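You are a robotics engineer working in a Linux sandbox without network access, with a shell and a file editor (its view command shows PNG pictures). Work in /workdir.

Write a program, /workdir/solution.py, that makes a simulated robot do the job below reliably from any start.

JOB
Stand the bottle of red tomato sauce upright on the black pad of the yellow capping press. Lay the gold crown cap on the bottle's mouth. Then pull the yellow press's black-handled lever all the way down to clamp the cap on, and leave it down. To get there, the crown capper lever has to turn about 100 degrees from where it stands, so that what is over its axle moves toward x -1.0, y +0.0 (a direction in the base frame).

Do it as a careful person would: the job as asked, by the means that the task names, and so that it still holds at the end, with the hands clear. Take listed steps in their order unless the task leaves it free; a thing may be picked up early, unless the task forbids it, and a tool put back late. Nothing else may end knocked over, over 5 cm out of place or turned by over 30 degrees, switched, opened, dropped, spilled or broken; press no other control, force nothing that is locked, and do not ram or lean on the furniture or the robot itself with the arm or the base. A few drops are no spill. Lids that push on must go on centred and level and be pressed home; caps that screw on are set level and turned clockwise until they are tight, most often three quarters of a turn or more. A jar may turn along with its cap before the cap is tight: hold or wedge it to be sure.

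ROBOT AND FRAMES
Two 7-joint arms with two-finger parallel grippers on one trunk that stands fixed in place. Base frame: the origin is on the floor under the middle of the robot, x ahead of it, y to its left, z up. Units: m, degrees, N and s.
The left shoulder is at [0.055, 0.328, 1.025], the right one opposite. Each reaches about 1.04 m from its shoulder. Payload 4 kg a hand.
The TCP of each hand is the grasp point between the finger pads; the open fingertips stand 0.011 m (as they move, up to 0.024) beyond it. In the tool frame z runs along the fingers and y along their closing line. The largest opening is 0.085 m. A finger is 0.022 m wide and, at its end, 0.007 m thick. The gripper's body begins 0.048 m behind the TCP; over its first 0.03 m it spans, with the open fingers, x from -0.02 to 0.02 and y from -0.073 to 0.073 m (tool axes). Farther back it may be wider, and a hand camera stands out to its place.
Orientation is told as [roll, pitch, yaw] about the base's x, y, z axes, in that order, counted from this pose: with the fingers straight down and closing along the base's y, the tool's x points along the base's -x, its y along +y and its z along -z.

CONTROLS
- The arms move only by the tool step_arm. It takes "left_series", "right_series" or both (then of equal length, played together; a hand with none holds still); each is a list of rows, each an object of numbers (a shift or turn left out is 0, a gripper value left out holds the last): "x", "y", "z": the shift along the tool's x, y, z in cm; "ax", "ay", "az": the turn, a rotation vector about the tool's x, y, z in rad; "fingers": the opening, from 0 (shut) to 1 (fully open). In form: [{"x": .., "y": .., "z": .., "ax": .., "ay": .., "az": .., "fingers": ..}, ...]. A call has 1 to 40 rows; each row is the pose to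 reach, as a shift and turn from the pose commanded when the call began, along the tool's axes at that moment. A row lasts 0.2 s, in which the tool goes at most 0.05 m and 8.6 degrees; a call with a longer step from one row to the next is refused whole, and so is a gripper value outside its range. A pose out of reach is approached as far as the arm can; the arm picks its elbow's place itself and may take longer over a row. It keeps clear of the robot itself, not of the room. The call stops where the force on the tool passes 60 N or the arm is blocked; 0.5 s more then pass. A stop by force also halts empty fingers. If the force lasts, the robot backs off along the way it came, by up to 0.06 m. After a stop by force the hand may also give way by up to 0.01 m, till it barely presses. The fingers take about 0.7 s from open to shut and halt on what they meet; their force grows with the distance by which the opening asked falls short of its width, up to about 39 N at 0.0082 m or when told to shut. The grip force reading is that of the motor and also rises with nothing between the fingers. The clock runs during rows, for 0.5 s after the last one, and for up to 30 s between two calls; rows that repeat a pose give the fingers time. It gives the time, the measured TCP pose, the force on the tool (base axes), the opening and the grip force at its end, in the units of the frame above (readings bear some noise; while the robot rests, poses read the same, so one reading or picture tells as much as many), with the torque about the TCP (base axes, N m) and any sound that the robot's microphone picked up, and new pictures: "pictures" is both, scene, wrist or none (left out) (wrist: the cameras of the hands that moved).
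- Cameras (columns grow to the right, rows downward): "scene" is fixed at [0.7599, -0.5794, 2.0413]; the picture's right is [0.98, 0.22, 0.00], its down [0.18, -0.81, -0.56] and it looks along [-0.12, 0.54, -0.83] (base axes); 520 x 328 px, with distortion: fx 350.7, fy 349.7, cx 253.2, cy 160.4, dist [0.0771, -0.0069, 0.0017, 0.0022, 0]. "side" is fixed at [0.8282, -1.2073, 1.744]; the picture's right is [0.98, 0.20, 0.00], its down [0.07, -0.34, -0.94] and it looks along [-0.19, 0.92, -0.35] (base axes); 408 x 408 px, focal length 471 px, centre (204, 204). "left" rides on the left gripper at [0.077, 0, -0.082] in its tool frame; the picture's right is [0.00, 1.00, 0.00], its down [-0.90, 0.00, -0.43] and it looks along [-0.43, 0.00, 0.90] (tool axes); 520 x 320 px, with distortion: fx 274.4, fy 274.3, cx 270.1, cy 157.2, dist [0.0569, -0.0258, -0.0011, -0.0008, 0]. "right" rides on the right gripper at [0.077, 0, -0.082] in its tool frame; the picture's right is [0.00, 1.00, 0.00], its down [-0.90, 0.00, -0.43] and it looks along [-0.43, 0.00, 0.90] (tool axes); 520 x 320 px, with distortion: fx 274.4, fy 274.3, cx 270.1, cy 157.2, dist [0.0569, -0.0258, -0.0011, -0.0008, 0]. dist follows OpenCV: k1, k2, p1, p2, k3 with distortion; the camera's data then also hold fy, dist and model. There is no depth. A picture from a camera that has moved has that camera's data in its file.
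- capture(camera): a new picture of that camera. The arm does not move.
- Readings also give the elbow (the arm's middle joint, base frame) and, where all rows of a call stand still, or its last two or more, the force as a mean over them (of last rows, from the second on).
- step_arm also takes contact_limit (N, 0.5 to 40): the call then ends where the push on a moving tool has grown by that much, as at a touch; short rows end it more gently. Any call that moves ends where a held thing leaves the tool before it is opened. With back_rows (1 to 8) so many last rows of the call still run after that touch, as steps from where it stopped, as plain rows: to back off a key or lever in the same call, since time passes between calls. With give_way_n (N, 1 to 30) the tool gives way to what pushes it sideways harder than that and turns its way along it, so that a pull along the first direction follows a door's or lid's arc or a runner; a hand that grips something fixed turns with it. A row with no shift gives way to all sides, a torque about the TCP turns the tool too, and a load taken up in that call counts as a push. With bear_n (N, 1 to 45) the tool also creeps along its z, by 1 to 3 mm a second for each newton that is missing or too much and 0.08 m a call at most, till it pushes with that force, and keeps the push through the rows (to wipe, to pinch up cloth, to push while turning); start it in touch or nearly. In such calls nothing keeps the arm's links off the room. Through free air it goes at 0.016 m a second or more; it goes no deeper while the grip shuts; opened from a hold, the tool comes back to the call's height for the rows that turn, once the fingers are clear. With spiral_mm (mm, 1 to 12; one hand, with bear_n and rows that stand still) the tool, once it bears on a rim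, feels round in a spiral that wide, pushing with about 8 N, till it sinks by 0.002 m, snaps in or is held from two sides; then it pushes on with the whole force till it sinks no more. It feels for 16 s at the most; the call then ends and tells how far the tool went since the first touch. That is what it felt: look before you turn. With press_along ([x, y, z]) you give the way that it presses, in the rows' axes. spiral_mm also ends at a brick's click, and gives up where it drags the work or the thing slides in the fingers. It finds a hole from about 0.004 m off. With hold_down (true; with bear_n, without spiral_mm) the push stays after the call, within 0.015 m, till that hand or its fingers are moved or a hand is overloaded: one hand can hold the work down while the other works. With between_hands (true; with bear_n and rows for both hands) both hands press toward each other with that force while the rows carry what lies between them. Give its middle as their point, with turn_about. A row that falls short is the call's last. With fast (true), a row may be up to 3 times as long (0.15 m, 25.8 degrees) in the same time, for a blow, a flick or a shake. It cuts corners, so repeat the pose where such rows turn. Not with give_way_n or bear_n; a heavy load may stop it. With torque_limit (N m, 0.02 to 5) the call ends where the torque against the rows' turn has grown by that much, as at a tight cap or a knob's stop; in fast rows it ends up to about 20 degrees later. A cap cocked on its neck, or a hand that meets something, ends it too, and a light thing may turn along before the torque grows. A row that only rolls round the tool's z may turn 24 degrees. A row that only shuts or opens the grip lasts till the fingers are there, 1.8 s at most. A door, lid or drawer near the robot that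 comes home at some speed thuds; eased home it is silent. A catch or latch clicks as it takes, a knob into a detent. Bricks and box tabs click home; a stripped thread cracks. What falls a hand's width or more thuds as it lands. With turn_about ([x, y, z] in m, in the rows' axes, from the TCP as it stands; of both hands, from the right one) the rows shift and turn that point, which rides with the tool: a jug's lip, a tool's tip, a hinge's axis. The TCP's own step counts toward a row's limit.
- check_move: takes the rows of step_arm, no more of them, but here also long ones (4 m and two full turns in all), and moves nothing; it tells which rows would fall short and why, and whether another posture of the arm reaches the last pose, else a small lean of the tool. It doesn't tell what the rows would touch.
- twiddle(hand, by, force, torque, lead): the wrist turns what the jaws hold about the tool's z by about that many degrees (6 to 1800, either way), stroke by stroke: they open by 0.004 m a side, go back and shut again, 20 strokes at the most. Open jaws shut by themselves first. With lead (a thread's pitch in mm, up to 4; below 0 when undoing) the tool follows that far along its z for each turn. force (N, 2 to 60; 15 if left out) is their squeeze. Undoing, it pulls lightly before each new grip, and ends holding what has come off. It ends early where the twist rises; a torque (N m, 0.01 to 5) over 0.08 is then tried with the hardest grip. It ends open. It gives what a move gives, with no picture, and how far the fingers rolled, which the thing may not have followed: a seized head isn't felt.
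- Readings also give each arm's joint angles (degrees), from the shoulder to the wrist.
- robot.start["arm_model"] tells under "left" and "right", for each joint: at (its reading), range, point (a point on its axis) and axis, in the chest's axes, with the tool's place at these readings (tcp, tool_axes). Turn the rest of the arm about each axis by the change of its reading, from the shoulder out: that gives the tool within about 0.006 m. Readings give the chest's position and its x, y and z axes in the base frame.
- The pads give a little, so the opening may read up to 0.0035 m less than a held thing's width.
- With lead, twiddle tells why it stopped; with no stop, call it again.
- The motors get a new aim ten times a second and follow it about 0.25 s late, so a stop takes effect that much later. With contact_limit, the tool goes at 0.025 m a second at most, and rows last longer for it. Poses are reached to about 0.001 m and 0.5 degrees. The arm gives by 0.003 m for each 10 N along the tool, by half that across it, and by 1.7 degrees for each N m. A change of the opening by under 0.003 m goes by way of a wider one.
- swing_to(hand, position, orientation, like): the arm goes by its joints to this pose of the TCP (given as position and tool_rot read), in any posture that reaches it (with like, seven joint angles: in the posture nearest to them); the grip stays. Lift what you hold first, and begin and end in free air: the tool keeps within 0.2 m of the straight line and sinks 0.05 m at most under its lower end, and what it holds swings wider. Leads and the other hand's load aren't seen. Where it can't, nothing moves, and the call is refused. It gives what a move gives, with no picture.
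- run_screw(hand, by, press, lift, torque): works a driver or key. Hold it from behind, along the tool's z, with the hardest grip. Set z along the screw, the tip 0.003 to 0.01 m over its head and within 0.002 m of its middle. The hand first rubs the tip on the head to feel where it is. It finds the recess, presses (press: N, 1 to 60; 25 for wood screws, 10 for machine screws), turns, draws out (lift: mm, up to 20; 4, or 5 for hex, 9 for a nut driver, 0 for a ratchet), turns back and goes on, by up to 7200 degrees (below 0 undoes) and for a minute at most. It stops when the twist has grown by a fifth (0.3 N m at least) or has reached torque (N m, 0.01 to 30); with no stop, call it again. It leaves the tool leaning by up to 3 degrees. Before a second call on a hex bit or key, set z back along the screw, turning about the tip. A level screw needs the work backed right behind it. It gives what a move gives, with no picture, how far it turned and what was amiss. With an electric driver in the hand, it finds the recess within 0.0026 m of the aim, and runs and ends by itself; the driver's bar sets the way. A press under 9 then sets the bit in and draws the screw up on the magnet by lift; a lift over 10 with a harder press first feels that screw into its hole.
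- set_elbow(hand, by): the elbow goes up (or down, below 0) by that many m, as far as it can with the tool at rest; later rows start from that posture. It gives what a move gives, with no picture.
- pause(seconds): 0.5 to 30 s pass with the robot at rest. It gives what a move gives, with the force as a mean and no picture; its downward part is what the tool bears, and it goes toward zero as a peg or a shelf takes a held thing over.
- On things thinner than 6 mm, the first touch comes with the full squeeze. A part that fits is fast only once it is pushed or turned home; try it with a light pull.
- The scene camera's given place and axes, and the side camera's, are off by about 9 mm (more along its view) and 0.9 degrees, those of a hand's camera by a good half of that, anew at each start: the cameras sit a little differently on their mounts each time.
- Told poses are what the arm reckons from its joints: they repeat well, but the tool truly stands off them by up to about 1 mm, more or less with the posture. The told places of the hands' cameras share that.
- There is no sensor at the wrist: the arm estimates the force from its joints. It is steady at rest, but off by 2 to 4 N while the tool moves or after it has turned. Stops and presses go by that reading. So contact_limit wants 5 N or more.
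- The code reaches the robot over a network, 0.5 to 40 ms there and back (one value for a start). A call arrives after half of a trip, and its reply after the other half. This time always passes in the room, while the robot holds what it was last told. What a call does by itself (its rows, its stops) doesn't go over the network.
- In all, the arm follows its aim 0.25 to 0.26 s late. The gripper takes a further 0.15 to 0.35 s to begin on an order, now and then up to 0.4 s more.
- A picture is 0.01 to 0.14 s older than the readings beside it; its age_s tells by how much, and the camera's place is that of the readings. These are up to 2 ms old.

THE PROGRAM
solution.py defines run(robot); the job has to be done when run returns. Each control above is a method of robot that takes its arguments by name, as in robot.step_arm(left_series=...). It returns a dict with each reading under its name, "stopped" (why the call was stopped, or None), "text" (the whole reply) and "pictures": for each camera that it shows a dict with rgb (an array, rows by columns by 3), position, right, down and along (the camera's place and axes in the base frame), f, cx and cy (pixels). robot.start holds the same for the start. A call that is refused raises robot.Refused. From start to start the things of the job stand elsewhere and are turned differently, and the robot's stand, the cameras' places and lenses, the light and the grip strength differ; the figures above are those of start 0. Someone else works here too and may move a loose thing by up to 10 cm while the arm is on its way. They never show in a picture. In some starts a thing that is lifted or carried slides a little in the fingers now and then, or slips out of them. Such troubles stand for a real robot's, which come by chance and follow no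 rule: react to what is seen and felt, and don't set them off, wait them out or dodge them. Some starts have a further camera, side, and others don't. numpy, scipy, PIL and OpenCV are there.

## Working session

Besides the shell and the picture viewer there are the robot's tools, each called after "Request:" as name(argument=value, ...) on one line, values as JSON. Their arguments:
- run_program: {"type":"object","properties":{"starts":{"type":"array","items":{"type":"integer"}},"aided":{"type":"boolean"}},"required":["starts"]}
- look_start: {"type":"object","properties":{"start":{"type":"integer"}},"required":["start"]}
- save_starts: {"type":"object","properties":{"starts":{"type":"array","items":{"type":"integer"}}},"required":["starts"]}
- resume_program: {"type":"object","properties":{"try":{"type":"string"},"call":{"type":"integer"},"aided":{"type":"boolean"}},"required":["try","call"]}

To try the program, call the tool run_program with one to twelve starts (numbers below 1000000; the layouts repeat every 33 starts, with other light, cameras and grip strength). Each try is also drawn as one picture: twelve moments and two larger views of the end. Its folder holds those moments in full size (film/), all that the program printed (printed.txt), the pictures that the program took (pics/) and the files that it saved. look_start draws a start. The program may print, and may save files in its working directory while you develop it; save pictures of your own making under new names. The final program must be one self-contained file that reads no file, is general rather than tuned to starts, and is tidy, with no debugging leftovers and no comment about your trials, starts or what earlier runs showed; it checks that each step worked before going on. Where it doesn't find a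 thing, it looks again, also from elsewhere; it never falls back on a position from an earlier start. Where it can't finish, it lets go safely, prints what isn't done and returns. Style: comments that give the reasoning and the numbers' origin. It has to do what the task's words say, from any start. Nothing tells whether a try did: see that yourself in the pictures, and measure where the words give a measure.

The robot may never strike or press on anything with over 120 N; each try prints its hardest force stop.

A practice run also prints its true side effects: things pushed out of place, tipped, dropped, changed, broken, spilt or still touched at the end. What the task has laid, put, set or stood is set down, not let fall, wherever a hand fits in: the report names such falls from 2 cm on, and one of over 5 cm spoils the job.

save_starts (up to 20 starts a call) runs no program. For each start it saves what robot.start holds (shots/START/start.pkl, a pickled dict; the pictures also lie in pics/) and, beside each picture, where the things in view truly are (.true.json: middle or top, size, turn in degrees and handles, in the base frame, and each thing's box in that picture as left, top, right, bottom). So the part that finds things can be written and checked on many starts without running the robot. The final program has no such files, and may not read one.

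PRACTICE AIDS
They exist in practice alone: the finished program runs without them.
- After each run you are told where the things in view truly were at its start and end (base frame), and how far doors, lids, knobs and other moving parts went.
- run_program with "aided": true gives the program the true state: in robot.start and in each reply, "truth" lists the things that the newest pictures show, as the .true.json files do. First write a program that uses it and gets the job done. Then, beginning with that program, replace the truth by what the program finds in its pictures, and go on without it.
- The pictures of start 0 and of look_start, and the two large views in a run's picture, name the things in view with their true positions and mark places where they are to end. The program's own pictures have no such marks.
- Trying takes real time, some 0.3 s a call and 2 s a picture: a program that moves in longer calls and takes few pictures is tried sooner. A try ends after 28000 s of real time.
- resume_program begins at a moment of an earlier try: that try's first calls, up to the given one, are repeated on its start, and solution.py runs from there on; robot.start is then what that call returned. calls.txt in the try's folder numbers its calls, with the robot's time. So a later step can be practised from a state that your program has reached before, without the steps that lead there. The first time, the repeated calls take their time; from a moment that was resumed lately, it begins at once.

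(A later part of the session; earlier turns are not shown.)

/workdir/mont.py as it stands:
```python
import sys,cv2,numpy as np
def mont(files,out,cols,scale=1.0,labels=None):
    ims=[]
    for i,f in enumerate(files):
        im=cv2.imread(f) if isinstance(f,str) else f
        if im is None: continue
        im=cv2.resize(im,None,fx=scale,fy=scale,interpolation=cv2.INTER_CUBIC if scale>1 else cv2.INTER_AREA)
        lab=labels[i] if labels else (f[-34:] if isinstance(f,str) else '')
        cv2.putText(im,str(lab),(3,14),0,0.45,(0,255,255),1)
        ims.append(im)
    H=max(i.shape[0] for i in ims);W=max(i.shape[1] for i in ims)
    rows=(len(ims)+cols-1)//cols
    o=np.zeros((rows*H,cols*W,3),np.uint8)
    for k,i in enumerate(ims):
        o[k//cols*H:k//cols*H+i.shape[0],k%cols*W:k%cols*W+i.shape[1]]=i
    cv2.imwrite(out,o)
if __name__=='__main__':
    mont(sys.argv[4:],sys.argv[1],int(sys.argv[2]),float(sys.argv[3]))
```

```bash
cd /workdir/dev; cat p4b_things.py p2_arm.py
```

```text
# ------------------------------------------------------------------ the bottle and the cap
def standing(places):
    """Places (bench frame) at the height of what lies under them: bench or base plate."""
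    places = np.array(places, float) * (1, 1, 0)
    places[..., 2] = np.where(block_distance(places, BASE_PLATES) <= 0, PAD_TOP, 0.0)
    return places


def bench_grid(step):
    xs, ys = np.arange(-0.19, 0.37, step), np.arange(-0.88, 0.57, step)
    return standing(lattice(xs, ys, 0.0)).reshape(len(xs), len(ys), 3)


def in_sight(eye, points, blocks):
    """Whether no block lies between the eye and each point (bench frame)."""
    share = np.linspace(0.0, 1.0, 40)[:, None, None] ** 1.5
    return block_distance(points + share * (eye - points), blocks).min(0) > 0.002


def around(place, reach, step):
    offsets = np.arange(-reach, reach + step / 2, step)
    return place + lattice(offsets, offsets, 0.0)


def facing(view, places):
    """For each place (base frame), rows of axes: toward the camera, across, up."""
    toward = unit((view.position - places) * (1, 1, 0))
    return np.stack([toward, np.cross(UP, toward), np.broadcast_to(UP, toward.shape)], -2)


def bottle_match(view, feet):
    """How well the colours fit the bottle at these feet (base frame); 1 at best."""
    def share(layer, points, unseen):
        return view.share(layer, feet[:, None] + points @ axes, unseen)

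    axes = facing(view, feet)
    body = np.vstack([lattice(0.0, (-0.018, 0.0, 0.018), (0.025, 0.06, 0.1, 0.13)),
                      lattice(0.02, (-0.01, 0.01), 0.016), lattice(0.0, (-0.01, 0.01), 0.15)])
    beside = np.vstack([lattice(0.0, (-0.038, 0.038), (0.02, 0.07, 0.13)),
                        lattice(0.04, (-0.012, 0.012), 0.0), lattice(0.0, (-0.012, 0.012), 0.2)])
    neck = lattice(0.0, 0.0, (0.19, 0.2, 0.21))
    return ((share(view.sauce, body, 0.3) - share(view.sauce, beside, 0.0))
            * (0.8 + 0.2 * share(ramp(view.tint, 0.02, 0.08), neck, 0.5)))


def spot_bottle(view, bench):
    """(match, foot in the bench frame) of the best place on the whole bench."""
    feet = bench_grid(0.005).reshape(-1, 3)
    match = bottle_match(view, bench.to_base(feet))
    best = np.flatnonzero(match > match.max() - 0.04)
    best = best[np.linalg.norm(feet[best] - feet[np.argmax(match)], axis=1) < 0.06]
    return match.max(), standing(feet[best].mean(0))


def fit_bottle(view, bench, near):
    """(share of the sauce's outline that fits, foot in the bench frame) for the best place
    about there.  For low views only: seen from above, the glass mirrors too much."""
    sauce = np.vstack([ring(r, z) for r, z in SAUCE_PROFILE])
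    foot = bench.to_base(near)
    shifts = lattice(np.arange(-0.04, 0.041, 0.004), np.arange(-0.016, 0.017, 0.001), 0.0) @ facing(view, foot)
    points, normals = outline(view, foot + sauce, 4.0)
    pixels = view.project(points + shifts[:, None])
    step = view.read(view.tint, pixels + 2.5 * normals) - view.read(view.tint, pixels - 2.5 * normals)
    foot = foot + shifts[np.argmax((np.clip(step, 0, 0.1) * view.shows(pixels)).mean(1))]
    inside, outside = ramp(view.tint, -0.02, -0.07), ramp(view.tint, -0.07, -0.02)
    for reach in (3, 2, 1.5):
        foot[2] = BENCH_Z + standing(bench.to_bench(foot))[2]
        points, normals = outline(view, foot + sauce, 2.0)
        shift, fitting = pull_to_edges(view, points, normals, inside, outside, reach, (0.01, 0.01, 0.0003))
        foot = foot + shift
    return fitting, standing(bench.to_bench(foot))


def pull_to_edges(view, points, normals, inside, outside, reach, spread):
    """The shift that lays points (base frame) on the picture's edges, held back by how far
    it is expected to go along each axis; and the share of the points that then fit."""
    pixels = view.project(points)
    distance, clear = edges_near(view, pixels, normals, inside, outside, reach)
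    if clear.sum() < 10:
        return np.zeros(3), 0.0

    def errors(shift):
        return (((view.project(points + shift) - pixels) * normals).sum(1) - distance)[clear]

    shift = least_squares(lambda s: np.r_[errors(s), s / spread], np.zeros(3), loss="cauchy",
                          f_scale=0.7, x_scale=0.001).x
    return shift, (np.abs(errors(shift)) < 1.0).sum() / max(view.shows(pixels, 6).sum(), 0.5 * len(points))


def cap_edges(view, places, flipped):
    """The cap's visible edges at these places (base frame), with their normals in the picture:
    the upper rim, the near half of the lower one and the two sloping sides."""
    lower, upper = (CAP_TOP_R, CAP_R) if flipped else (CAP_R, CAP_TOP_R)
    sides = [np.linspace((0, side * lower, 0), (0, side * upper, CAP_H), 6) for side in (-1, 1)]
    curves = [ring(upper, CAP_H, 32), np.roll(ring(lower, 0.0, 40), 9, 0)[:19]] + sides
    points = [places[:, None] + curve @ facing(view, places) for curve in curves]
    tangents = np.concatenate([unit(np.gradient(view.project(p), axis=1) + 1e-9) for p in points], 1)
    return np.concatenate(points, 1), tangents[..., ::-1] * (1, -1)


def cap_gold(view, places):
    """Share of gold on the cap's near side; its top mirrors whatever is behind."""
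    band = np.roll(ring(0.0143, CAP_H / 2, 24), 4, 0)[:9]
    return view.share(view.yellow, places[:, None] + band @ facing(view, places))


def cap_match(view, places, flipped, blur):
    """How well the picture's edges fit the cap at these places; 1 at best."""
    def contrast(offset):
        a, b = view.read(colour, pixels + offset), view.read(colour, pixels - offset)
        return np.linalg.norm(a - b, axis=-1)

    colour = cv2.GaussianBlur(np.log(view.rgb + 15), (0, 0), blur)
    points, normals = cap_edges(view, places, flipped)
    pixels = view.project(points)
    edge = contrast(1.3 * blur * normals) - contrast(1.3 * blur * normals[..., ::-1] * (1, -1))
    return (np.tanh(edge / 0.12) * view.shows(pixels)).mean(1) * (0.5 + 0.5 * cap_gold(view, places))


def fit_cap(view, bench, near, flipped=False, reach=0.014):
    """(match, middle of the cap's underside in the bench frame) for the best fit about there."""
    place = bench.to_base(near)
    pixel = np.linalg.norm(place - view.position) / view.focal[0]       # metres
    for reach, step, rises in ((reach, 0.002, (0.0,)), (0.004, 0.001, (-0.002, -0.001, 0.0, 0.001, 0.002))):
        places = np.vstack([around(place + rise * UP, reach, step) for rise in rises])
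        match = cap_match(view, places, flipped, max(0.6 * step / pixel, 0.8))
        place = places[np.argmax(match - 10 * np.abs(places[:, 2] - place[2]))]
    anywhere = np.ones_like(view.tint)
    for reach in (2, 1):
        points, normals = cap_edges(view, place[None], flipped)
        place = place + pull_to_edges(view, points[0], normals[0], anywhere, anywhere, reach, (0.005, 0.005, 0.001))[0]
    return cap_match(view, place[None], flipped, 1.0)[0], bench.to_bench(place)


def spot_cap(view, bench, blocks):
    """(match, place in the bench frame, whether upside down) of the best place on the whole
    bench.  Gold that lies in line with any block isn't the cap but brass or paint."""
    grid = bench_grid(0.004)
    places = grid.reshape(-1, 3)
    gold = cap_gold(view, bench.to_base(places))
    tried = np.flatnonzero(gold > 0.4)
    tried = tried[in_sight(bench.to_bench(view.position), places[tried] + CAP_H / 2 * UP, blocks)]
    if not len(tried):
        return 0.0, None, False
    match = np.zeros(len(places))
    blur = 0.002 * view.focal[0] / np.median(np.linalg.norm(bench.to_base(places[tried]) - view.position, axis=1))
    match[tried] = cap_match(view, bench.to_base(places[tried]), False, max(blur, 0.8))
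    return max(((*fit_cap(view, bench, grid[i, j], flipped, 0.006), flipped)
                for i, j in peaks(match.reshape(grid.shape[:2]), 5, 4) if match.reshape(grid.shape[:2])[i, j] > 0
                for flipped in (False, True)), key=lambda found: found[0], default=(0.0, None, False))
# ------------------------------------------------------------------ one arm
class Arm:
    """Plans and makes one arm's moves.  The robot keeps clear of itself only, so
    every move is first checked here against the room."""

    def __init__(self, robot, name, room):
        start = robot.start
        self.robot, self.name, self.room = robot, name, room
        self.chain = Chain(start["arm_model"][name], start["chest position"], start["chest axes"])
        self.shoulder = self.chain.points[1]
        self.other = None
        self.mount = None                  # correction of the camera's told place
        self.random = np.random.default_rng(0)
        self.note(start)
        self.aim = self.pose
        self.home = self.q
        self.resting = self.body()
        self.opening = self.width

    def note(self, reply):
        def reading(key):
            return np.array(reply[f"{self.name}_{key}"], float)
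        R = Rotation.from_euler("xyz", reading("tool_rot"), degrees=True).as_matrix() @ TOOL_DOWN
        self.pose = (reading("position"), R)
        self.q = np.radians(reading("joint angles"))
        self.width = float(reading("grip_width"))
        self.force = reading("contact_force")
        self.stopped = reply.get("stopped")

    # ---- clearances
    def hand_clearance(self, p, R, blocks, opening, pads=True):
        balls = hand_balls(opening)
        if pads:
            balls = np.vstack([balls, pad_balls(opening)])
        centres = p[..., None, :] + balls[:, :3] @ R.swapaxes(-1, -2)
        return (block_distance(self.room.bench.to_bench(centres), blocks) - balls[:, 3]).min(-1)

    def body(self):
        """This arm where it rests while the other one works, as blocks in the base frame."""
        p, R, points, _ = self.chain.forward(self.home[None])
        centres, radii = arm_balls(points)
        balls = list(zip(centres[0], radii))
        balls += [(p[0] + R[0] @ (0.015, 0, z), 0.08) for z in (-0.03, -0.12)]
        return [block(x, y, (z - 0.85 * r, z + 0.85 * r), r) for (x, y, z), r in balls] + self.foot()

    def link_clearance(self, q, blocks):
        """How far the links stay from the room, and the arm from the robot itself."""
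        p, R, points, _ = self.chain.forward(q)
        centres, radii = arm_balls(points)
        room = (block_distance(self.room.bench.to_bench(centres), blocks) - radii).min(1)
        hand = p[:, None] + np.array([(0, 0, -0.03), (0.02, 0, -0.12)]) @ R.swapaxes(1, 2)
        centres, radii = np.concatenate([centres, hand], 1), np.r_[radii, 0.07, 0.08]
        robot = (block_distance(centres, TRUNK + self.other.resting) - radii).min(1)
        own = (block_distance(centres[:, 7:], self.foot()) - radii[7:]).min(1)
        gaps = np.linalg.norm(centres[:, 11:, None] - centres[:, None, :4], axis=-1)
        folded = (gaps - radii[11:, None] - radii[:4]).min((1, 2))
        return np.minimum.reduce([room, robot - 0.01, own, folded])

    def foot(self):
        x, y, _ = self.chain.points[0]
        return [block(x, y, (0.7, self.shoulder[2] + 0.05), 0.055)]

    def free(self, q, blocks):
        """Clearance of the whole arm, for moves through open air."""
        p, R, _, _ = self.chain.forward(q)
        return np.minimum(self.link_clearance(q, blocks),
                          self.hand_clearance(p, R, blocks, self.opening))

    # ---- planning
    def follow(self, q, ways, blocks):
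        """Predict how the arm follows each way (equally many poses) from its posture q.
        Gives the last postures and a merit: 0 is barely possible, 1 is comfortable."""
        merit = np.ones(len(q))
        for k in range(len(ways[0])):
            live = np.flatnonzero(merit > 0)
            if not len(live):
                break
            p, R = (np.array([ways[i][k][j] for i in live]) for j in (0, 1))
            moved, miss = self.chain.solve(q[live], p, R, 4, damping=0.003)
            jump = np.degrees(np.abs(moved - q[live]).max(1))
            bend = np.degrees(moved[:, 3])
            terms = [(self.chain.slack(moved) - 4) / 14,
                     (self.link_clearance(moved, blocks) - 0.012) / 0.04,
                     (bend - 14) / 20,                      # a stretched arm is soft and jerky
                     (32 - jump) / 16, np.where(miss < 0.001, 1.0, -1.0)]
            merit[live] = np.minimum(merit[live], np.minimum.reduce(terms))
            q = q.copy()
            q[live] = moved
        return q, merit

    def postures(self, poses, tries):
        """Several postures for each pose: (index of the pose, posture)."""
        index = np.repeat(np.arange(len(poses)), tries)
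        p, R = (np.array([pose[j] for pose in poses])[index] for j in (0, 1))
        seeds = np.where(self.random.random((len(index), 1)) < 0.5, self.q, self.home)
        seeds = seeds + self.random.normal(size=seeds.shape) * (1.1, 0.5, 1.1, 0.3, 1.1, 0.6, 1.1)
        seeds[::tries] = self.q
        seeds = np.clip(seeds, self.chain.low + 0.2, self.chain.high - 0.2)
        q, _ = self.chain.solve(seeds, p, R, 22, damping=0.04, centring=0.25)
        q, miss = self.chain.solve(q, p, R, 3, damping=0.003)
        return index[miss < 0.0005], q[miss < 0.0005]

    def reaches(self, poses):
        """A quick first test, by the wrist's distance from the shoulder (the two long
        links measure 0.421 and 0.314; the wrist lies 0.3095 behind the TCP)."""
        span = np.linalg.norm([p - 0.3095 * R[:, 2] - self.shoulder for p, R in poses], axis=1)
        return span.max() < 0.73 and span.min() > 0.25

    def choose(self, ways, blocks, bonus, tries):
        """(score, way's index, first posture) for the ways that this arm can follow."""
        index, q = self.postures([way[0] for way in ways], tries)
        if not len(index):
            return []
        _, merit = self.follow(q, [ways[i] for i in index], blocks)
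        elbow = self.chain.forward(q)[2][:, 3, 2] - self.shoulder[2]
        travel = np.linalg.norm(q - self.q, axis=1)
        score = merit - 0.1 * travel + 0.5 * np.minimum(elbow - 0.15, 0) + np.asarray(bonus)[index]
        return [(score[i], index[i], q[i]) for i in np.flatnonzero(merit > 0)]

    def route(self, goal, blocks, margin=0.02):
        """Postures to pass on a clear way from the present one to `goal`, or None.
        Two random trees grow toward each other; then corners are cut."""
        ends = np.array([self.q, goal])
        end_clearance = self.free(ends, blocks)

        def clear_share(a, b):
            count = int(np.abs(b - a).max() / 0.035) + 2
            share = np.linspace(0, 1, count)
            q = a + share[:, None] * (b - a)
            # Near either end the way may be as tight as that end is itself.
            away = np.linalg.norm(q[:, None] - ends, axis=2)
            need = np.minimum(margin, (end_clearance - 0.002 + 0.04 * away).min(1))
            bad = np.flatnonzero(self.free(q, blocks) < need)
            return 1.0 if not len(bad) else share[max(bad[0] - 2, 0)]

        if clear_share(*ends) == 1.0:
            return [goal]
        trees = [[(ends[0], None)], [(ends[1], None)]]

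        def grow(tree, target):
            i = int(np.argmin([np.linalg.norm(q - target) for q, _ in tree]))
            share = clear_share(tree[i][0], target)
            if share > 0:
                tree.append((tree[i][0] + share * (target - tree[i][0]), i))
            return share

        def trace(tree):
            chain, i = [], len(tree) - 1
            while i is not None:
                chain.append(tree[i][0])
                i = tree[i][1]
            return chain

        for k in range(500):
            sample = ends[0] + self.random.random() * (ends[1] - ends[0])
            sample = sample + self.random.normal(size=7) * (0.35 + k / 400)
            sample = np.clip(sample, self.chain.low + 0.1, self.chain.high - 0.1)
            a, b = trees[k % 2], trees[1 - k % 2]
            if grow(a, sample) > 0 and grow(b, a[-1][0]) == 1.0:
                chain = trace(trees[0])[::-1] + trace(trees[1])[1:]
                short, i = [], 0
                while i < len(chain) - 1:
                    i = next((j for j in range(len(chain) - 1, i + 1, -1)
                              if clear_share(chain[i], chain[j]) == 1.0), i + 1)
                    short.append(chain[i])
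                return short
        return None

    # ---- moving
    def swing(self, goal, blocks):
        """Go to a posture through open air.  Each swing_to is kept short, so that it
        stays on the checked way and in the posture meant."""
        stations = self.route(goal, blocks)
        if stations is None:
            return False
        for station in stations:
            start = self.q
            for count in range(int(np.abs(station - start).max() / 1.2) + 1, 30):
                q = start + np.linspace(0, 1, 2 * count + 1)[:, None] * (station - start)
                p = self.chain.forward(q)[0]
                if np.linalg.norm(p[1::2] - (p[:-1:2] + p[2::2]) / 2, axis=1).max() < 0.035:
                    break
            for posture in q[2::2]:
                p, R, _, _ = self.chain.forward(posture[None])
                with warnings.catch_warnings():
                    warnings.simplefilter("ignore")     # level fingers: roll and yaw merge
                    angles = Rotation.from_matrix(R[0] @ TOOL_DOWN).as_euler("xyz", degrees=True)
                try:
                    self.note(self.robot.swing_to(
                        hand=self.name, position=p[0].tolist(), orientation=angles.tolist(),
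                        like=np.degrees(posture).tolist()))
                except self.robot.Refused:
                    return False
                self.aim = (p[0], R[0])
                if self.stopped or np.abs(self.q - posture).max() > 0.3:
                    self.aim = self.pose
                    return False
        return True

    def play(self, poses, opening=None, **options):
        """Move the tool through poses, one a row.  False if the robot stopped early."""
        if opening is not None:
            self.opening = opening
        for first in range(0, len(poses), 40):
            (p0, R0), rows = self.aim, []
            for p, R in poses[first:first + 40]:
                values = np.r_[100 * R0.T @ (p - p0), Rotation.from_matrix(R0.T @ R).as_rotvec()]
                rows.append(dict(zip(("x", "y", "z", "ax", "ay", "az"), values.tolist())))
                if opening is not None:
                    rows[-1]["fingers"] = float(np.clip(opening / MAX_OPENING, 0, 1))
            self.note(self.robot.step_arm(**{f"{self.name}_series": rows}, **options))
            self.aim = (p, R)
            if self.stopped or np.linalg.norm(self.pose[0] - p) > 0.02:
                self.aim = self.pose
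                return False
        return True

    def go(self, pose, step=0.03, degrees=6.0, **options):
        return self.play(through([self.aim, pose], step, degrees), **options)

    def shift(self, offset, step=0.03, **options):
        return self.go((self.aim[0] + offset, self.aim[1]), step, **options)

    def grip(self, opening):
        self.play([self.aim] * 2, opening=opening)

    def rest_force(self):
        """The force on the tool as a mean at rest, which is steadier than one reading."""
        self.note(self.robot.pause(seconds=0.5))
        return self.force

    def look(self):
        return View(self.robot.capture(camera=self.name)["pictures"][self.name], self.mount)
```

```bash
cd /workdir/dev; cat p5_ways.py; cat dev_log.py dev_truth.py lib.py
```

```text
# ------------------------------------------------------------------ ways of the hand
# Each function lists the ways in which a step could be done, as (preference, stations):
# poses of the TCP that are joined by straight moves.  Places are in the bench frame.
ON_PAD = np.array([0.0, 0.0, PAD_TOP])
BOTTLE_GRIP = np.array([0.0, 0.0, 0.005])    # tool frame: where the bottle's axis crosses the pads
BOTTLE_HOLD = 0.100       # height of that grip, just over the bottle's centre of mass
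BOTTLE_CARRY = 0.025      # its foot over the bench, so that a slip is a short one
BOTTLE_STEP = 0.020       # more, to cross the base plate, whose bolts stand 0.016 high
CAP_GRIP = np.array([0.011, 0.0, fingertip(2 * CAP_R)])      # the pads' lowest corner
CAP_OPENING = 0.044
CAP_CARRY = 0.026
HANDLE_GRIP, HANDLE_AT = np.array([0.0, 0.0, 0.006]), 0.245  # from the axle, on its thickest part
HANDLE_OPENING = 0.07


def view_ways(bench, target, azimuths, slants, distances, rolls=(0,)):
    return [(0.0, [bench.pose(*viewing(target, azimuth, slant, distance, roll))])
            for azimuth in azimuths for slant in slants for distance in distances for roll in rolls]


def gate_for(foot):
    """The spot beside the base plate from which the bottle is brought onto the pad: on
    the shortest way that passes the column and all else."""
    def off_plate(points):
        return block_distance(points * (1, 1, 0), BASE_PLATES[:1]) - BOTTLE_R

    if off_plate(foot[None])[0] < 0.016:
        return foot * (1, 1, 0)
    gates = lattice(np.arange(-0.14, 0.17, 0.005), np.arange(-0.13, 0.13, 0.005), 0.0)
    gates = gates[np.abs(off_plate(gates) - 0.016) < 0.003]
    share = np.linspace(0.1, 1, 12)[:, None, None]
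    before = block_distance(foot + share * (gates - foot) + 0.005 * UP, FURNITURE + BASE_PLATES)
    after = block_distance(share * gates + 0.05 * UP, FURNITURE)
    clearance = np.minimum(before, after).min(0) - BOTTLE_R
    length = np.linalg.norm(gates - foot, axis=1) + np.linalg.norm(gates, axis=1)
    return gates[np.argmax(20 * np.minimum(clearance, 0.013) - length)]


def bottle_ways(bench, foot):
    """Stations: far look, near look, grip, lifted, at the gate, raised there, over the
    pad, set down, away.  The fingers are nearly level and hold the body."""
    gate, hold = gate_for(foot), BOTTLE_HOLD * UP
    low = hold + BOTTLE_CARRY * UP
    high = low + (BOTTLE_STEP if foot[2] == 0 else 0.0) * UP
    ways = []
    for tilt in (62, 70, 77):       # steeper meets the palm; flatter, the camera meets the plate
        for take in range(-105, 106, 15):
            for put in range(-45, 61, 15):
                if abs(take - put) > (75 if foot[2] == 0 else 0):
                    continue
                R, S = leaning(take, tilt), leaning(put, tilt)
                share = np.linalg.norm(gate) / (np.linalg.norm(gate) + np.linalg.norm(gate - foot) + 1e-9)
                M = leaning(put + share * (take - put), tilt)
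                for back, rise in ((0.16, 0.03), (0.12, 0.07)):
                    stations = [(foot + hold - back * level(take) + rise * UP, R),
                                (foot + hold - 0.08 * level(take) + 0.015 * UP, R),
                                (foot + hold, R), (foot * (1, 1, 0) + low, R), (gate + low, M),
                                (gate + high, M), (high, S), (ON_PAD + hold, S),
                                (ON_PAD + hold - 0.12 * level(put) + 0.02 * UP, S)]
                    liking = -0.002 * (abs(take - put) + abs(put)) - 0.01 * abs(tilt - 70) - 5 * rise
                    ways.append((liking, [bench.pose(p, T, BOTTLE_GRIP) for p, T in stations]))
    return ways


def cap_taking(cap, take, tilt):
    """Stations: far look, near look, grip."""
    R = leaning(take, tilt)
    return [(cap + 0.10 * UP - 0.04 * level(take), R), (cap + 0.035 * UP, R), (cap + 0.0003 * UP, R)]


def cap_ways(bench, cap, mouth):
    """Stations: those of taking it, lifted, by way of, beside the bottle, risen, over the
    mouth.  Only at 45 degrees or flatter does the hand fit under the bell, and only so
    steep does its camera stay off the bench.  The cap travels low and rises last."""
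    ways = []
    for take in range(-100, 121, 10):
        for put in range(-45, 61, 15):
            if abs(take - put) > 90:
                continue
            R, S = leaning(take, 45), leaning(put, 45)
            lifted = np.r_[cap[:2], max(CAP_CARRY, cap[2] + 0.012)]
            beside = np.r_[mouth[:2], lifted[2]] - 0.11 * level(put)
            vias = [((lifted + beside) / 2, leaning((take + put) / 2, 45))]
            vias += [(lifted - back * level(take), R) for back in (0.1, 0.22)]
            for k, via in enumerate(vias):
                stations = cap_taking(cap, take, 45) + [
                    (lifted, R), via, (beside, S), (np.r_[beside[:2], mouth[2] + 0.012], S),
                    (mouth + 0.008 * UP, S)]
                if via[0][0] > -0.17:       # not out over the bench's edge
                    liking = -0.002 * (abs(take - put) + abs(put)) - 0.1 * k
                    ways.append((liking, [bench.pose(p, T, CAP_GRIP) for p, T in stations]))
    return ways


def cap_sliding_ways(bench, cap, blocks):
    """Stations: look, fingertips on the cap, at the stroke's end, away.  A short stroke
    with the shut fingers brings a cap out of a corner and toward the bench's front."""
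    front = np.array([-0.12, CORKER_Y / 2, 0.0])
    share = np.linspace(0, 1, 8)[:, None]
    strokes = []
    for direction in range(0, 360, 20):
        for length in (0.04, 0.07):
            end = cap + length * level(direction)
            room = block_distance(cap + share * (end - cap) + 0.003 * UP, blocks) - CAP_R
            if room.min() > min(room[0], 0.004) - 0.001 and end[0] > -0.15:
                strokes.append((1.5 * min(room[-1], 0.04) - np.linalg.norm(end - front), end))
    ways = []
    for gain, end in sorted(strokes, key=lambda stroke: -stroke[0])[:6]:
        lead = 0.003 * unit(end - cap)       # the fingertips creep ahead on the cap
        top = (CAP_H + 0.002) * UP
        for azimuth in range(-90, 91, 10):
            for tilt, roll in ((45, 0), (30, 0), (45, 180), (58, 180)):
                R = leaning(azimuth, tilt) @ turn_z(roll)
                corner = np.array([0.011 if roll == 0 else -0.011, 0.0, fingertip(0.0)])
                points = [cap + 0.06 * UP - 0.03 * level(azimuth), cap - lead + top,
                          end + top, end + 0.06 * UP]
                ways.append((10 * gain, [bench.pose(p, R, corner) for p in points]))
    return ways


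class Pull:
    """A way to hold the lever's handle through its swing.  The fingers point toward
    `azimuth`, their tilt goes from the first of `tilts` to the second, and they close
    square to the handle, which turns between the pads as it comes down."""

    def __init__(self, bench, azimuth, tilts, side):
        self.bench, self.azimuth, self.tilts, self.side = bench, azimuth, tilts, side

    def pose(self, angle, back=0.0):
        along = lever_direction(angle)
        fingers = leaning(self.azimuth, np.interp(angle, (0, LEVER_TRAVEL), self.tilts))[:, 2]
        closing = unit(np.cross(along, fingers)) if self.azimuth else np.array([0.0, 1.0, 0.0])
        closing = self.side * closing
        R = np.array([np.cross(closing, fingers), closing, fingers]).T
        return self.bench.pose(LEVER_PIVOT + HANDLE_AT * along - back * fingers, R, HANDLE_GRIP)

    def stations(self, start):
        arc = [self.pose(angle) for angle in np.linspace(start, LEVER_TRAVEL + 3, 10)]
        return [self.pose(start, 0.08)] + arc + [self.pose(LEVER_TRAVEL + 3, 0.08)]

# ---- development logging
import pickle,time,traceback,sys
np.set_printoptions(precision=4,suppress=True,linewidth=170)
class Logged:
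    def __init__(s,robot):
        s.r=robot;s.start=robot.start;s.Refused=robot.Refused;s.truth={t['name']:t for t in robot.start.get('truth',[])};s.pics=[];s.job=None;s.t=0;s.n=0;s.fresh={}
    def __getattr__(s,name):
        f=getattr(s.r,name)
        def g(**k):
            st=[fr.name for fr in traceback.extract_stack()[:-1]];tag='/'.join(n for n in st[st.index('run')+2:] if n not in('play','go','g','<lambda>','<genexpr>'))
            s.n+=1
            try: r=f(**k)
            except s.Refused as e:
                print('   REFUSED',name,tag,str(e)[:200]);raise
            s.t=r.get('time_s',s.t)
            if r.get('stopped'): print('   STOP #%d t=%.0f'%(s.n,s.t),tag,r['stopped'][:110],[r[a+'_contact_force'] for a in('left','right') if a+'_series' in k])
            if name=='capture':
                s.fresh={t['name']:t for t in r.get('truth',[])};s.truth.update(s.fresh)
                arm=[a for a in s.job.arms if a.name==k['camera']]
                s.pics.append(dict(tag=tag,n=s.n,cam=k['camera'],pic=r['pictures'][k['camera']],truth=dict(s.fresh),pose=arm[0].pose if arm else None,width=arm[0].width if arm else None,mount=arm[0].mount if arm else None,bench=tuple(s.job.bench.pose_xy) if s.job.bench else None))
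            return r
        return g
    def dump(s):
        pickle.dump(dict(start=s.start,pics=s.pics),open('pics.pkl','wb'))
def watch(cls,name,show=lambda r:r):
    f=getattr(cls,name)
    def w(self,*a,**k):
        t=time.process_time();r=f(self,*a,**k)
        print('#%d t=%.0f %s -> %s (%.1fs)'%(LOG.n,LOG.t,name,show(r),time.process_time()-t));return r
    setattr(cls,name,w)
def tb(self,name,dz):
    t=LOG.truth[name];p=self.bench.to_bench(t['centre'])-dz*UP
    if t.get('tilt',0)>3: print('   TILT',name,t['tilt'],p)
    p[2]=min((0,PAD_TOP,PAD_TOP+BOTTLE_H),key=lambda z:abs(z-p[2]));return p
def refresh(self):
    for c in self.robot.start['pictures']:
        if c in('scene','side'): self.robot.capture(camera=c)
def sb(self): refresh(self);self.bottle=tb(self,'sauce bottle',0.11);print('bottle',self.bottle)
def sc(self):
    refresh(self)
    if 'crown cap' not in LOG.truth: raise GiveUp('no truth')
    self.cap=tb(self,'crown cap',0.003);print('cap',self.cap)
    if LOG.truth['crown cap']['tilt']>20: 
        self.begin(view_ways(self.bench,self.cap,range(-60,61,20),(35,50),(0.25,0.35)),self.room());self.working.look();raise GiveUp('flipped')
Job.search_bottle=sb;Job.search_cap=sc
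Job.measure_bottle=lambda self,v,near:tb(self,'sauce bottle',0.11)
Job.measure_cap=lambda self,v,near:tb(self,'crown cap',0.003)
Job.trace=lambda self,an,push,arm:print('%d:%.0f'%(an,push),end=' ')
watch(Job,'measure_bottle');watch(Job,'measure_cap');watch(Job,'begin_work',lambda r:r and r[0].name);watch(Job,'slide_cap');watch(Job,'calibrate');watch(Job,'pull_lever')
_rf=Arm.rest_force
def rf(self):
    f=_rf(self)
    if sys._getframe(1).f_code.co_name=='carry_bottle': print('   force',f,self.width)
    return f
Arm.rest_force=rf
def run(robot):
    global LOG
    LOG=Logged(robot);J=LOG.job=Job(LOG)
    try: J.run();print('pull',J.pull.azimuth,J.pull.tilts,J.pull.side,[(p['truth'].get('crown capper lever',{}).get('now')) for p in LOG.pics[-3:]])
    except GiveUp as e: print('GIVEUP',e)
    finally: LOG.dump()
import sys,pickle,time,glob,os
for f in ('p0_head','p1_geom','p3_view','p4_fit','p4b_things'): exec(open('/workdir/dev/'+f+'.py').read())
sys.path.insert(0,'/workdir')
from mont import mont
np.set_printoptions(precision=2,suppress=True,linewidth=170)
def load(run): return pickle.load(open(f'/workdir/runs/{run}/pics.pkl','rb'))
def tbench(D):
    p=[t for t in D['start']['truth'] if t['name']=='capper bottle stand'][0];return np.array([p['top'][0],p['top'][1],p['yaw']+90])
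def calib(D,cam,off=(0.02,-0.01,3),verbose=False):
    B=Bench(*(tbench(D)+off));S=[];m=None
    for p in D['pics']:
        if 'calibrate' in p['tag'] and p['cam']==cam:
            v=View(p['pic']);match,pose=polish_press(v,B.pose_xy);e=press_edges(v,Bench(*pose))
            if e is not None: S.append((v,e));B,m,err=fit_press(S,B)
            if verbose: print('  ',p['n'],'%.2f'%match,e is not None and len(e),(B.pose_xy-tbench(D))*(1e3,1e3,1),m[:3]*1e3,np.degrees(m[3:]),'%.2f'%err)
    return B,m
RUNS=['010_start1','010_start6','010_start22','010_start30','009_start25','009_start31']
```

```bash
cd /workdir/dev; cat p6_job.py
```

```text
# ------------------------------------------------------------------ the job
class Job:
    def __init__(self, robot):
        self.robot = robot
        self.arms = [Arm(robot, name, self) for name in ("left", "right")]
        self.arms[0].other, self.arms[1].other = self.arms[::-1]
        self.working = None       # the one arm that is away from its resting posture
        self.bench = None
        self.bottle = None        # middle of its foot, bench frame
        self.cap = None           # middle of its underside, bench frame
        self.lever = 0.0          # degrees pulled
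        self.press_views = []     # (arm, view), for the calibration

    # ---- getting an arm to the work
    def room(self, bottle=True, lever=True, spare=0.0):
        blocks = BASE_PLATES + BOLTS + FURNITURE
        if bottle:
            blocks = blocks + bottle_blocks(self.bottle, spare)
        return blocks + lever_blocks(self.lever) if lever else blocks

    def rank(self, ways, blocks, opening, arms, gap):
        """(score, arm, way's index, first posture), best first, for the ways on which
        the hand stays `gap` clear of the blocks and which an arm can follow."""
        ranking, clearances = [], {}
        for arm in arms:
            near = [i for i, (_, stations) in enumerate(ways) if arm.reaches(stations)]
            bonus = {}
            for i in near:
                if i not in clearances:
                    poses = ways[i][1][:1] + through(ways[i][1], 0.02, 8.0)
                    p, R = (np.array([pose[j] for pose in poses]) for j in (0, 1))
                    clearances[i] = arm.hand_clearance(p, R, blocks, opening).min()
                if clearances[i] > gap:
                    bonus[i] = ways[i][0] + 50 * min(clearances[i] - gap - 0.012, 0)
            order = sorted(bonus, key=bonus.get, reverse=True)
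            found = []
            for first in range(0, len(order), 60):
                batch = order[first:first + 60]
                legs = [list(zip(ways[i][1], ways[i][1][1:])) for i in batch]
                counts = np.max([[steps_between(a, b, 0.06, 12.0) for a, b in leg] for leg in legs], 0)
                tracks = [ways[i][1][:1] + [pose for (a, b), count in zip(leg, counts)
                                            for pose in between(a, b, count)]
                          for i, leg in zip(batch, legs)]
                chosen = arm.choose(tracks, BENCH_TOP + blocks, [bonus[i] for i in batch], 14)
                found += [(score + 0.3 * (arm is self.working), arm, batch[k], q) for score, k, q in chosen]
                if len(found) >= 40:
                    break
            ranking += found
        return sorted(ranking, key=lambda entry: -entry[0])

    def swing(self, arm, posture):
        """Through open air, if possible wide of a loose bottle, which may have been moved."""
        if self.working not in (None, arm) and not self.park():
            return False
        self.working = arm
        return any(arm.swing(posture, BENCH_TOP + self.room(spare=spare)) for spare in (0.1, 0.0))

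    def park(self):
        if self.working and self.swing(self.working, self.working.home):
            self.working = None
        return self.working is None

    def begin(self, ways, blocks, opening=MAX_OPENING, arms=None, gap=0.004):
        """Bring an arm to the first station of the best way: (arm, way's index), or None."""
        ranking = self.rank(ways, blocks, opening, arms or self.arms, gap)
        for _, arm, index, posture in ranking[:1] + ranking[1::max(1, len(ranking) // 6)]:
            if self.swing(arm, posture) and arm.go(ways[index][1][0], opening=opening):
                return arm, index
        return None

    # ---- the press
    def find_press(self):
        pictures = self.robot.start["pictures"]
        match, pose = max((spot_press(View(pictures[name])) for name in ("scene", "side")
                           if name in pictures), key=lambda found: found[0])
        self.bench = Bench(*pose)
        self.calibrate(min(self.arms, key=lambda arm: np.linalg.norm(arm.shoulder - self.bench.origin)))

    def calibrate(self, arm):
        """Look at the press in well different orientations of the hand."""
        target = np.array([0.0, 0.08, 0.03])
        used, sightings = [], []
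        for count in range(4):
            if self.press_views:
                ways = view_ways(self.bench, target, range(-60, 61, 20), (32, 45, 58), (0.44, 0.52),
                                 (0, 90, 180, 270))
            else:
                ways = view_ways(self.bench, target, range(-45, 61, 15), (38, 48), (0.56, 0.62))
            ways = [(min([angle_between(stations[0][1], R) for R in used] + [80]) / 50
                     - np.linalg.norm(stations[0][0] - self.bench.origin), stations)
                    for _, stations in ways]
            if not self.begin(ways, self.room(), arms=[arm], gap=0.03 if self.press_views else 0.08):
                continue
            used.append(arm.pose[1])
            arm.mount = None
            view = arm.look()
            edges = press_edges(view, Bench(*polish_press(view, self.bench.pose_xy)[1]))
            if edges is not None:
                sightings.append((view, edges))
                self.press_views.append(view)
                self.bench, arm.mount, error = fit_press(sightings, self.bench)
                arm.bench = self.bench

    def begin_work(self, ways_for, blocks, opening, gap):
        """As begin, for work that needs the arm's camera calibrated: (arm, stations)."""
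        ways = ways_for()
        ranking = self.rank(ways, blocks, opening, self.arms, gap)
        if not ranking:
            return None
        arm = ranking[0][1]
        if arm.mount is None:
            self.calibrate(arm)
        self.bench = arm.bench
        ways = ways_for()
        begun = self.begin(ways, blocks, opening, [arm], gap)
        return begun and (arm, ways[begun[1]][1])

    def approach(self, arm, stations, place, measure):
        """Close in on a thing, measuring it anew at each station, for it may be moved
        meanwhile.  Gives how far it is from `place` (base axes), or None after backing
        out if it is no longer about there."""
        shift = np.zeros(3)
        for k, (p, R) in enumerate(stations):
            arrived = k == 0 or arm.go((p + shift, R), step=0.012)
            seen = measure(arm.look(), place + shift @ self.bench.R) if arrived else None
            if seen is None or np.linalg.norm(seen - place) > 0.012:
                for p, R in stations[:k][::-1]:
                    arm.go((p + shift, R))
                return None
            shift = self.bench.R @ (seen - place)
        arm.go((p + shift, R), step=0.005)
        return shift

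    # ---- step 1: the bottle
    def stand_bottle(self):
        for _ in range(7):
            if self.bottle is None:
                self.search_bottle()
            if np.linalg.norm(self.bottle - ON_PAD) < 0.002:
                return
            begun = self.begin_work(lambda: bottle_ways(self.bench, self.bottle),
                                    self.room(bottle=False), MAX_OPENING, 0.004)
            if not begun:
                raise GiveUp("no arm finds a clear way to the bottle")
            arm, stations = begun
            shift = self.approach(arm, stations[:3], self.bottle, self.measure_bottle)
            self.bottle = None
            if shift is not None:
                self.carry_bottle(arm, stations, shift)
        raise GiveUp("the bottle won't stand on the middle of the pad")

    def carry_bottle(self, arm, stations, shift):
        lifted, gate, raised, over, down, away = stations[3:]
        unloaded = arm.rest_force()[2]
        arm.grip(0.0)
        slid = np.zeros(3)
        arrived = False
        for k, (p, R) in enumerate([(lifted[0] + shift, lifted[1]), gate, raised, over]):
            arrived = self.holds_bottle(arm) and arm.go((p + slid, R), step=0.015, degrees=4.0)
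            # The full bottle weighs about 7 N.  If the hand doesn't bear that, the bottle
            # has slid down in the fingers and stands on the bench: lift it anew from there.
            if arrived and k < 2 and unloaded - arm.rest_force()[2] < 2.5:
                self.set_down(arm, BOTTLE_CARRY + slid[2] + 0.005)
                slid[2] = arm.pose[0][2] + BOTTLE_CARRY - p[2]
                arrived = (self.holds_bottle(arm) and slid[2] < 0.04
                           and arm.go((p + slid, R), step=0.015)
                           and unloaded - arm.rest_force()[2] > 2.5)
            if not arrived:
                break
        if self.holds_bottle(arm):
            self.set_down(arm, arm.pose[0][2] - down[0][2] + (0.004 if arrived else 0.015))
        arm.grip(MAX_OPENING)
        retreat = level(heading(arm.pose[1][:, 2]))
        foot = self.bench.to_bench(arm.pose[0] + arm.pose[1] @ BOTTLE_GRIP) * (1, 1, 0)
        arm.shift(-0.12 * retreat + 0.02 * UP, step=0.02)
        self.bottle = self.measure_bottle(arm.look(), standing(foot))

    @staticmethod
    def standing(place):
        """The place at the height of what lies under it."""
        on_plate = block_distance(np.array([[place[0], place[1], 0.0]]), BASE_PLATES)[0] <= 0
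        return np.array([place[0], place[1], PAD_TOP if on_plate else 0.0])

    @staticmethod
    def holds_bottle(arm):
        return 0.052 < arm.width < 0.067

    @staticmethod
    def set_down(arm, most):
        """Lower what is held till it touches.  The force reading wanders while the arm
        moves, so a touch counts only if a second try ends at the same height."""
        lowest, last = arm.aim[0][2] - most, None
        for _ in range(5):
            if arm.shift((lowest - arm.aim[0][2]) * UP, step=0.004, contact_limit=6):
                return
            if last is not None and last - arm.pose[0][2] < 0.0015:
                return
            last = arm.pose[0][2]

    # ---- step 2: the cap
    def cap_room(self):
        """The cap may touch the mouth, so the bottle counts a little lower than it is."""
        return self.room(bottle=False) + bottle_blocks(self.bottle - 0.008 * UP)

    def lay_cap(self):
        for _ in range(7):
            if self.cap is None:
                self.search_cap()
            mouth = self.bottle + BOTTLE_H * UP
            if np.linalg.norm(self.cap - mouth) < 0.002:
                return
            direct = self.rank(cap_ways(self.bench, self.cap, mouth), self.cap_room(), CAP_OPENING, self.arms, 0.002)
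            if not direct and self.slide_cap():
                continue
            begun = self.begin_work(lambda: cap_ways(self.bench, self.cap, mouth), self.cap_room(),
                                    CAP_OPENING, 0.002)
            if not begun:
                raise GiveUp("no arm finds a clear way for the cap")
            arm, stations = begun
            if self.take_cap(arm, stations) and self.carry_cap(arm, stations[4:7]):
                self.put_cap_on(arm, stations[6], stations[7])
        raise GiveUp("the cap won't lie on the middle of the bottle's mouth")

    def take_cap(self, arm, stations):
        shift = self.approach(arm, stations[:3], self.cap, self.measure_cap)
        self.cap = None
        if shift is None:
            return False
        arm.grip(0.0)
        arm.look()
        return self.carry_cap(arm, [(stations[3][0] + shift, stations[3][1])])

    def carry_cap(self, arm, stations):
        for pose in stations:
            if not (self.holds_cap(arm) and arm.go(pose, step=0.02, degrees=4.0)):
                break
        else:
            if self.holds_cap(arm):
                return True
        arm.grip(CAP_OPENING)
        arm.shift(0.04 * UP)
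        return False

    @staticmethod
    def holds_cap(arm):
        return 0.024 < arm.width < 0.036

    def put_cap_on(self, arm, beside, over):
        mouth = self.bottle + BOTTLE_H * UP
        arm.look()
        if not self.carry_cap(arm, [over]):
            return
        arm.look()
        arm.shift(-0.0077 * UP, step=0.002)
        arm.look()
        arm.grip(CAP_OPENING)
        arm.look()
        arm.shift(0.008 * UP, step=0.004)
        arm.go(beside, step=0.02)
        self.cap = self.measure_cap(arm.look(), mouth)

    def slide_cap(self):
        begun = self.begin_work(lambda: cap_sliding_ways(self.bench, self.cap, self.room()),
                                self.room(), 0.0, 0.001)
        if not begun:
            return False
        arm, (look, on, end, away) = begun
        shift = self.approach(arm, [look], self.cap, self.measure_cap)
        self.cap = None
        if shift is not None:
            arm.go((on[0] + shift, on[1]), step=0.012)
            # Under 8 N the rubber holds the cap better than the wood does.
            arm.play([arm.aim] * 5 + through([arm.aim, end], 0.006, 4.0), bear_n=8,
                     press_along=(-UP @ on[1]).tolist())
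            arm.aim = arm.pose
            arm.go(away, opening=0.0)
            arm.grip(CAP_OPENING)
            arm.look()
        return True

    # ---- step 3: the lever
    def pull_lever(self):
        pulls = [Pull(self.bench, azimuth, tilts, side) for azimuth in (0, -60, -40, 40, 60, 80)
                 for tilts in ((80, 60), (90, 75), (100, 75), (90, 90), (110, 90)) for side in (1, -1)]
        ways = [(0.3 * (pull.azimuth == 0), pull.stations(self.lever)) for pull in pulls]
        begun = self.begin(ways, self.room(lever=False), HANDLE_OPENING)
        if not begun:
            raise GiveUp("no arm finds a clear way for the lever")
        arm, pull = begun[0], pulls[begun[1]]
        self.pull = pull
        arm.look()
        arm.go(pull.pose(self.lever), step=0.02)
        for end in (45, 85):
            arm.grip(0.0)
            arm.play([pull.pose(a) for a in np.arange(self.lever + 2.5, end + 0.1, 2.5)])
            self.lever = end
            arm.rest_force()
            arm.grip(0.045)
            arm.look()
        arm.grip(0.0)
        unloaded = arm.rest_force()
        arm.play([pull.pose(a) for a in np.arange(86, 95.1, 1.0)])
        for angle in np.arange(96, 116, 0.75):
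            arm.play([pull.pose(angle)])
            push = (arm.rest_force() - unloaded) @ self.bench.R @ lever_direction(angle - 90)
            self.trace(angle, push, arm)
            if arm.stopped or (angle > 105.5 and push > 28):
                break
        self.lever = LEVER_TRAVEL
        arm.go(pull.pose(LEVER_TRAVEL))
        arm.grip(HANDLE_OPENING)
        arm.go(pull.pose(LEVER_TRAVEL, 0.08), step=0.02)
        arm.look()

    def run(self):
        self.find_press()
        self.stand_bottle()
        self.lay_cap()
        self.pull_lever()
        self.park()
```

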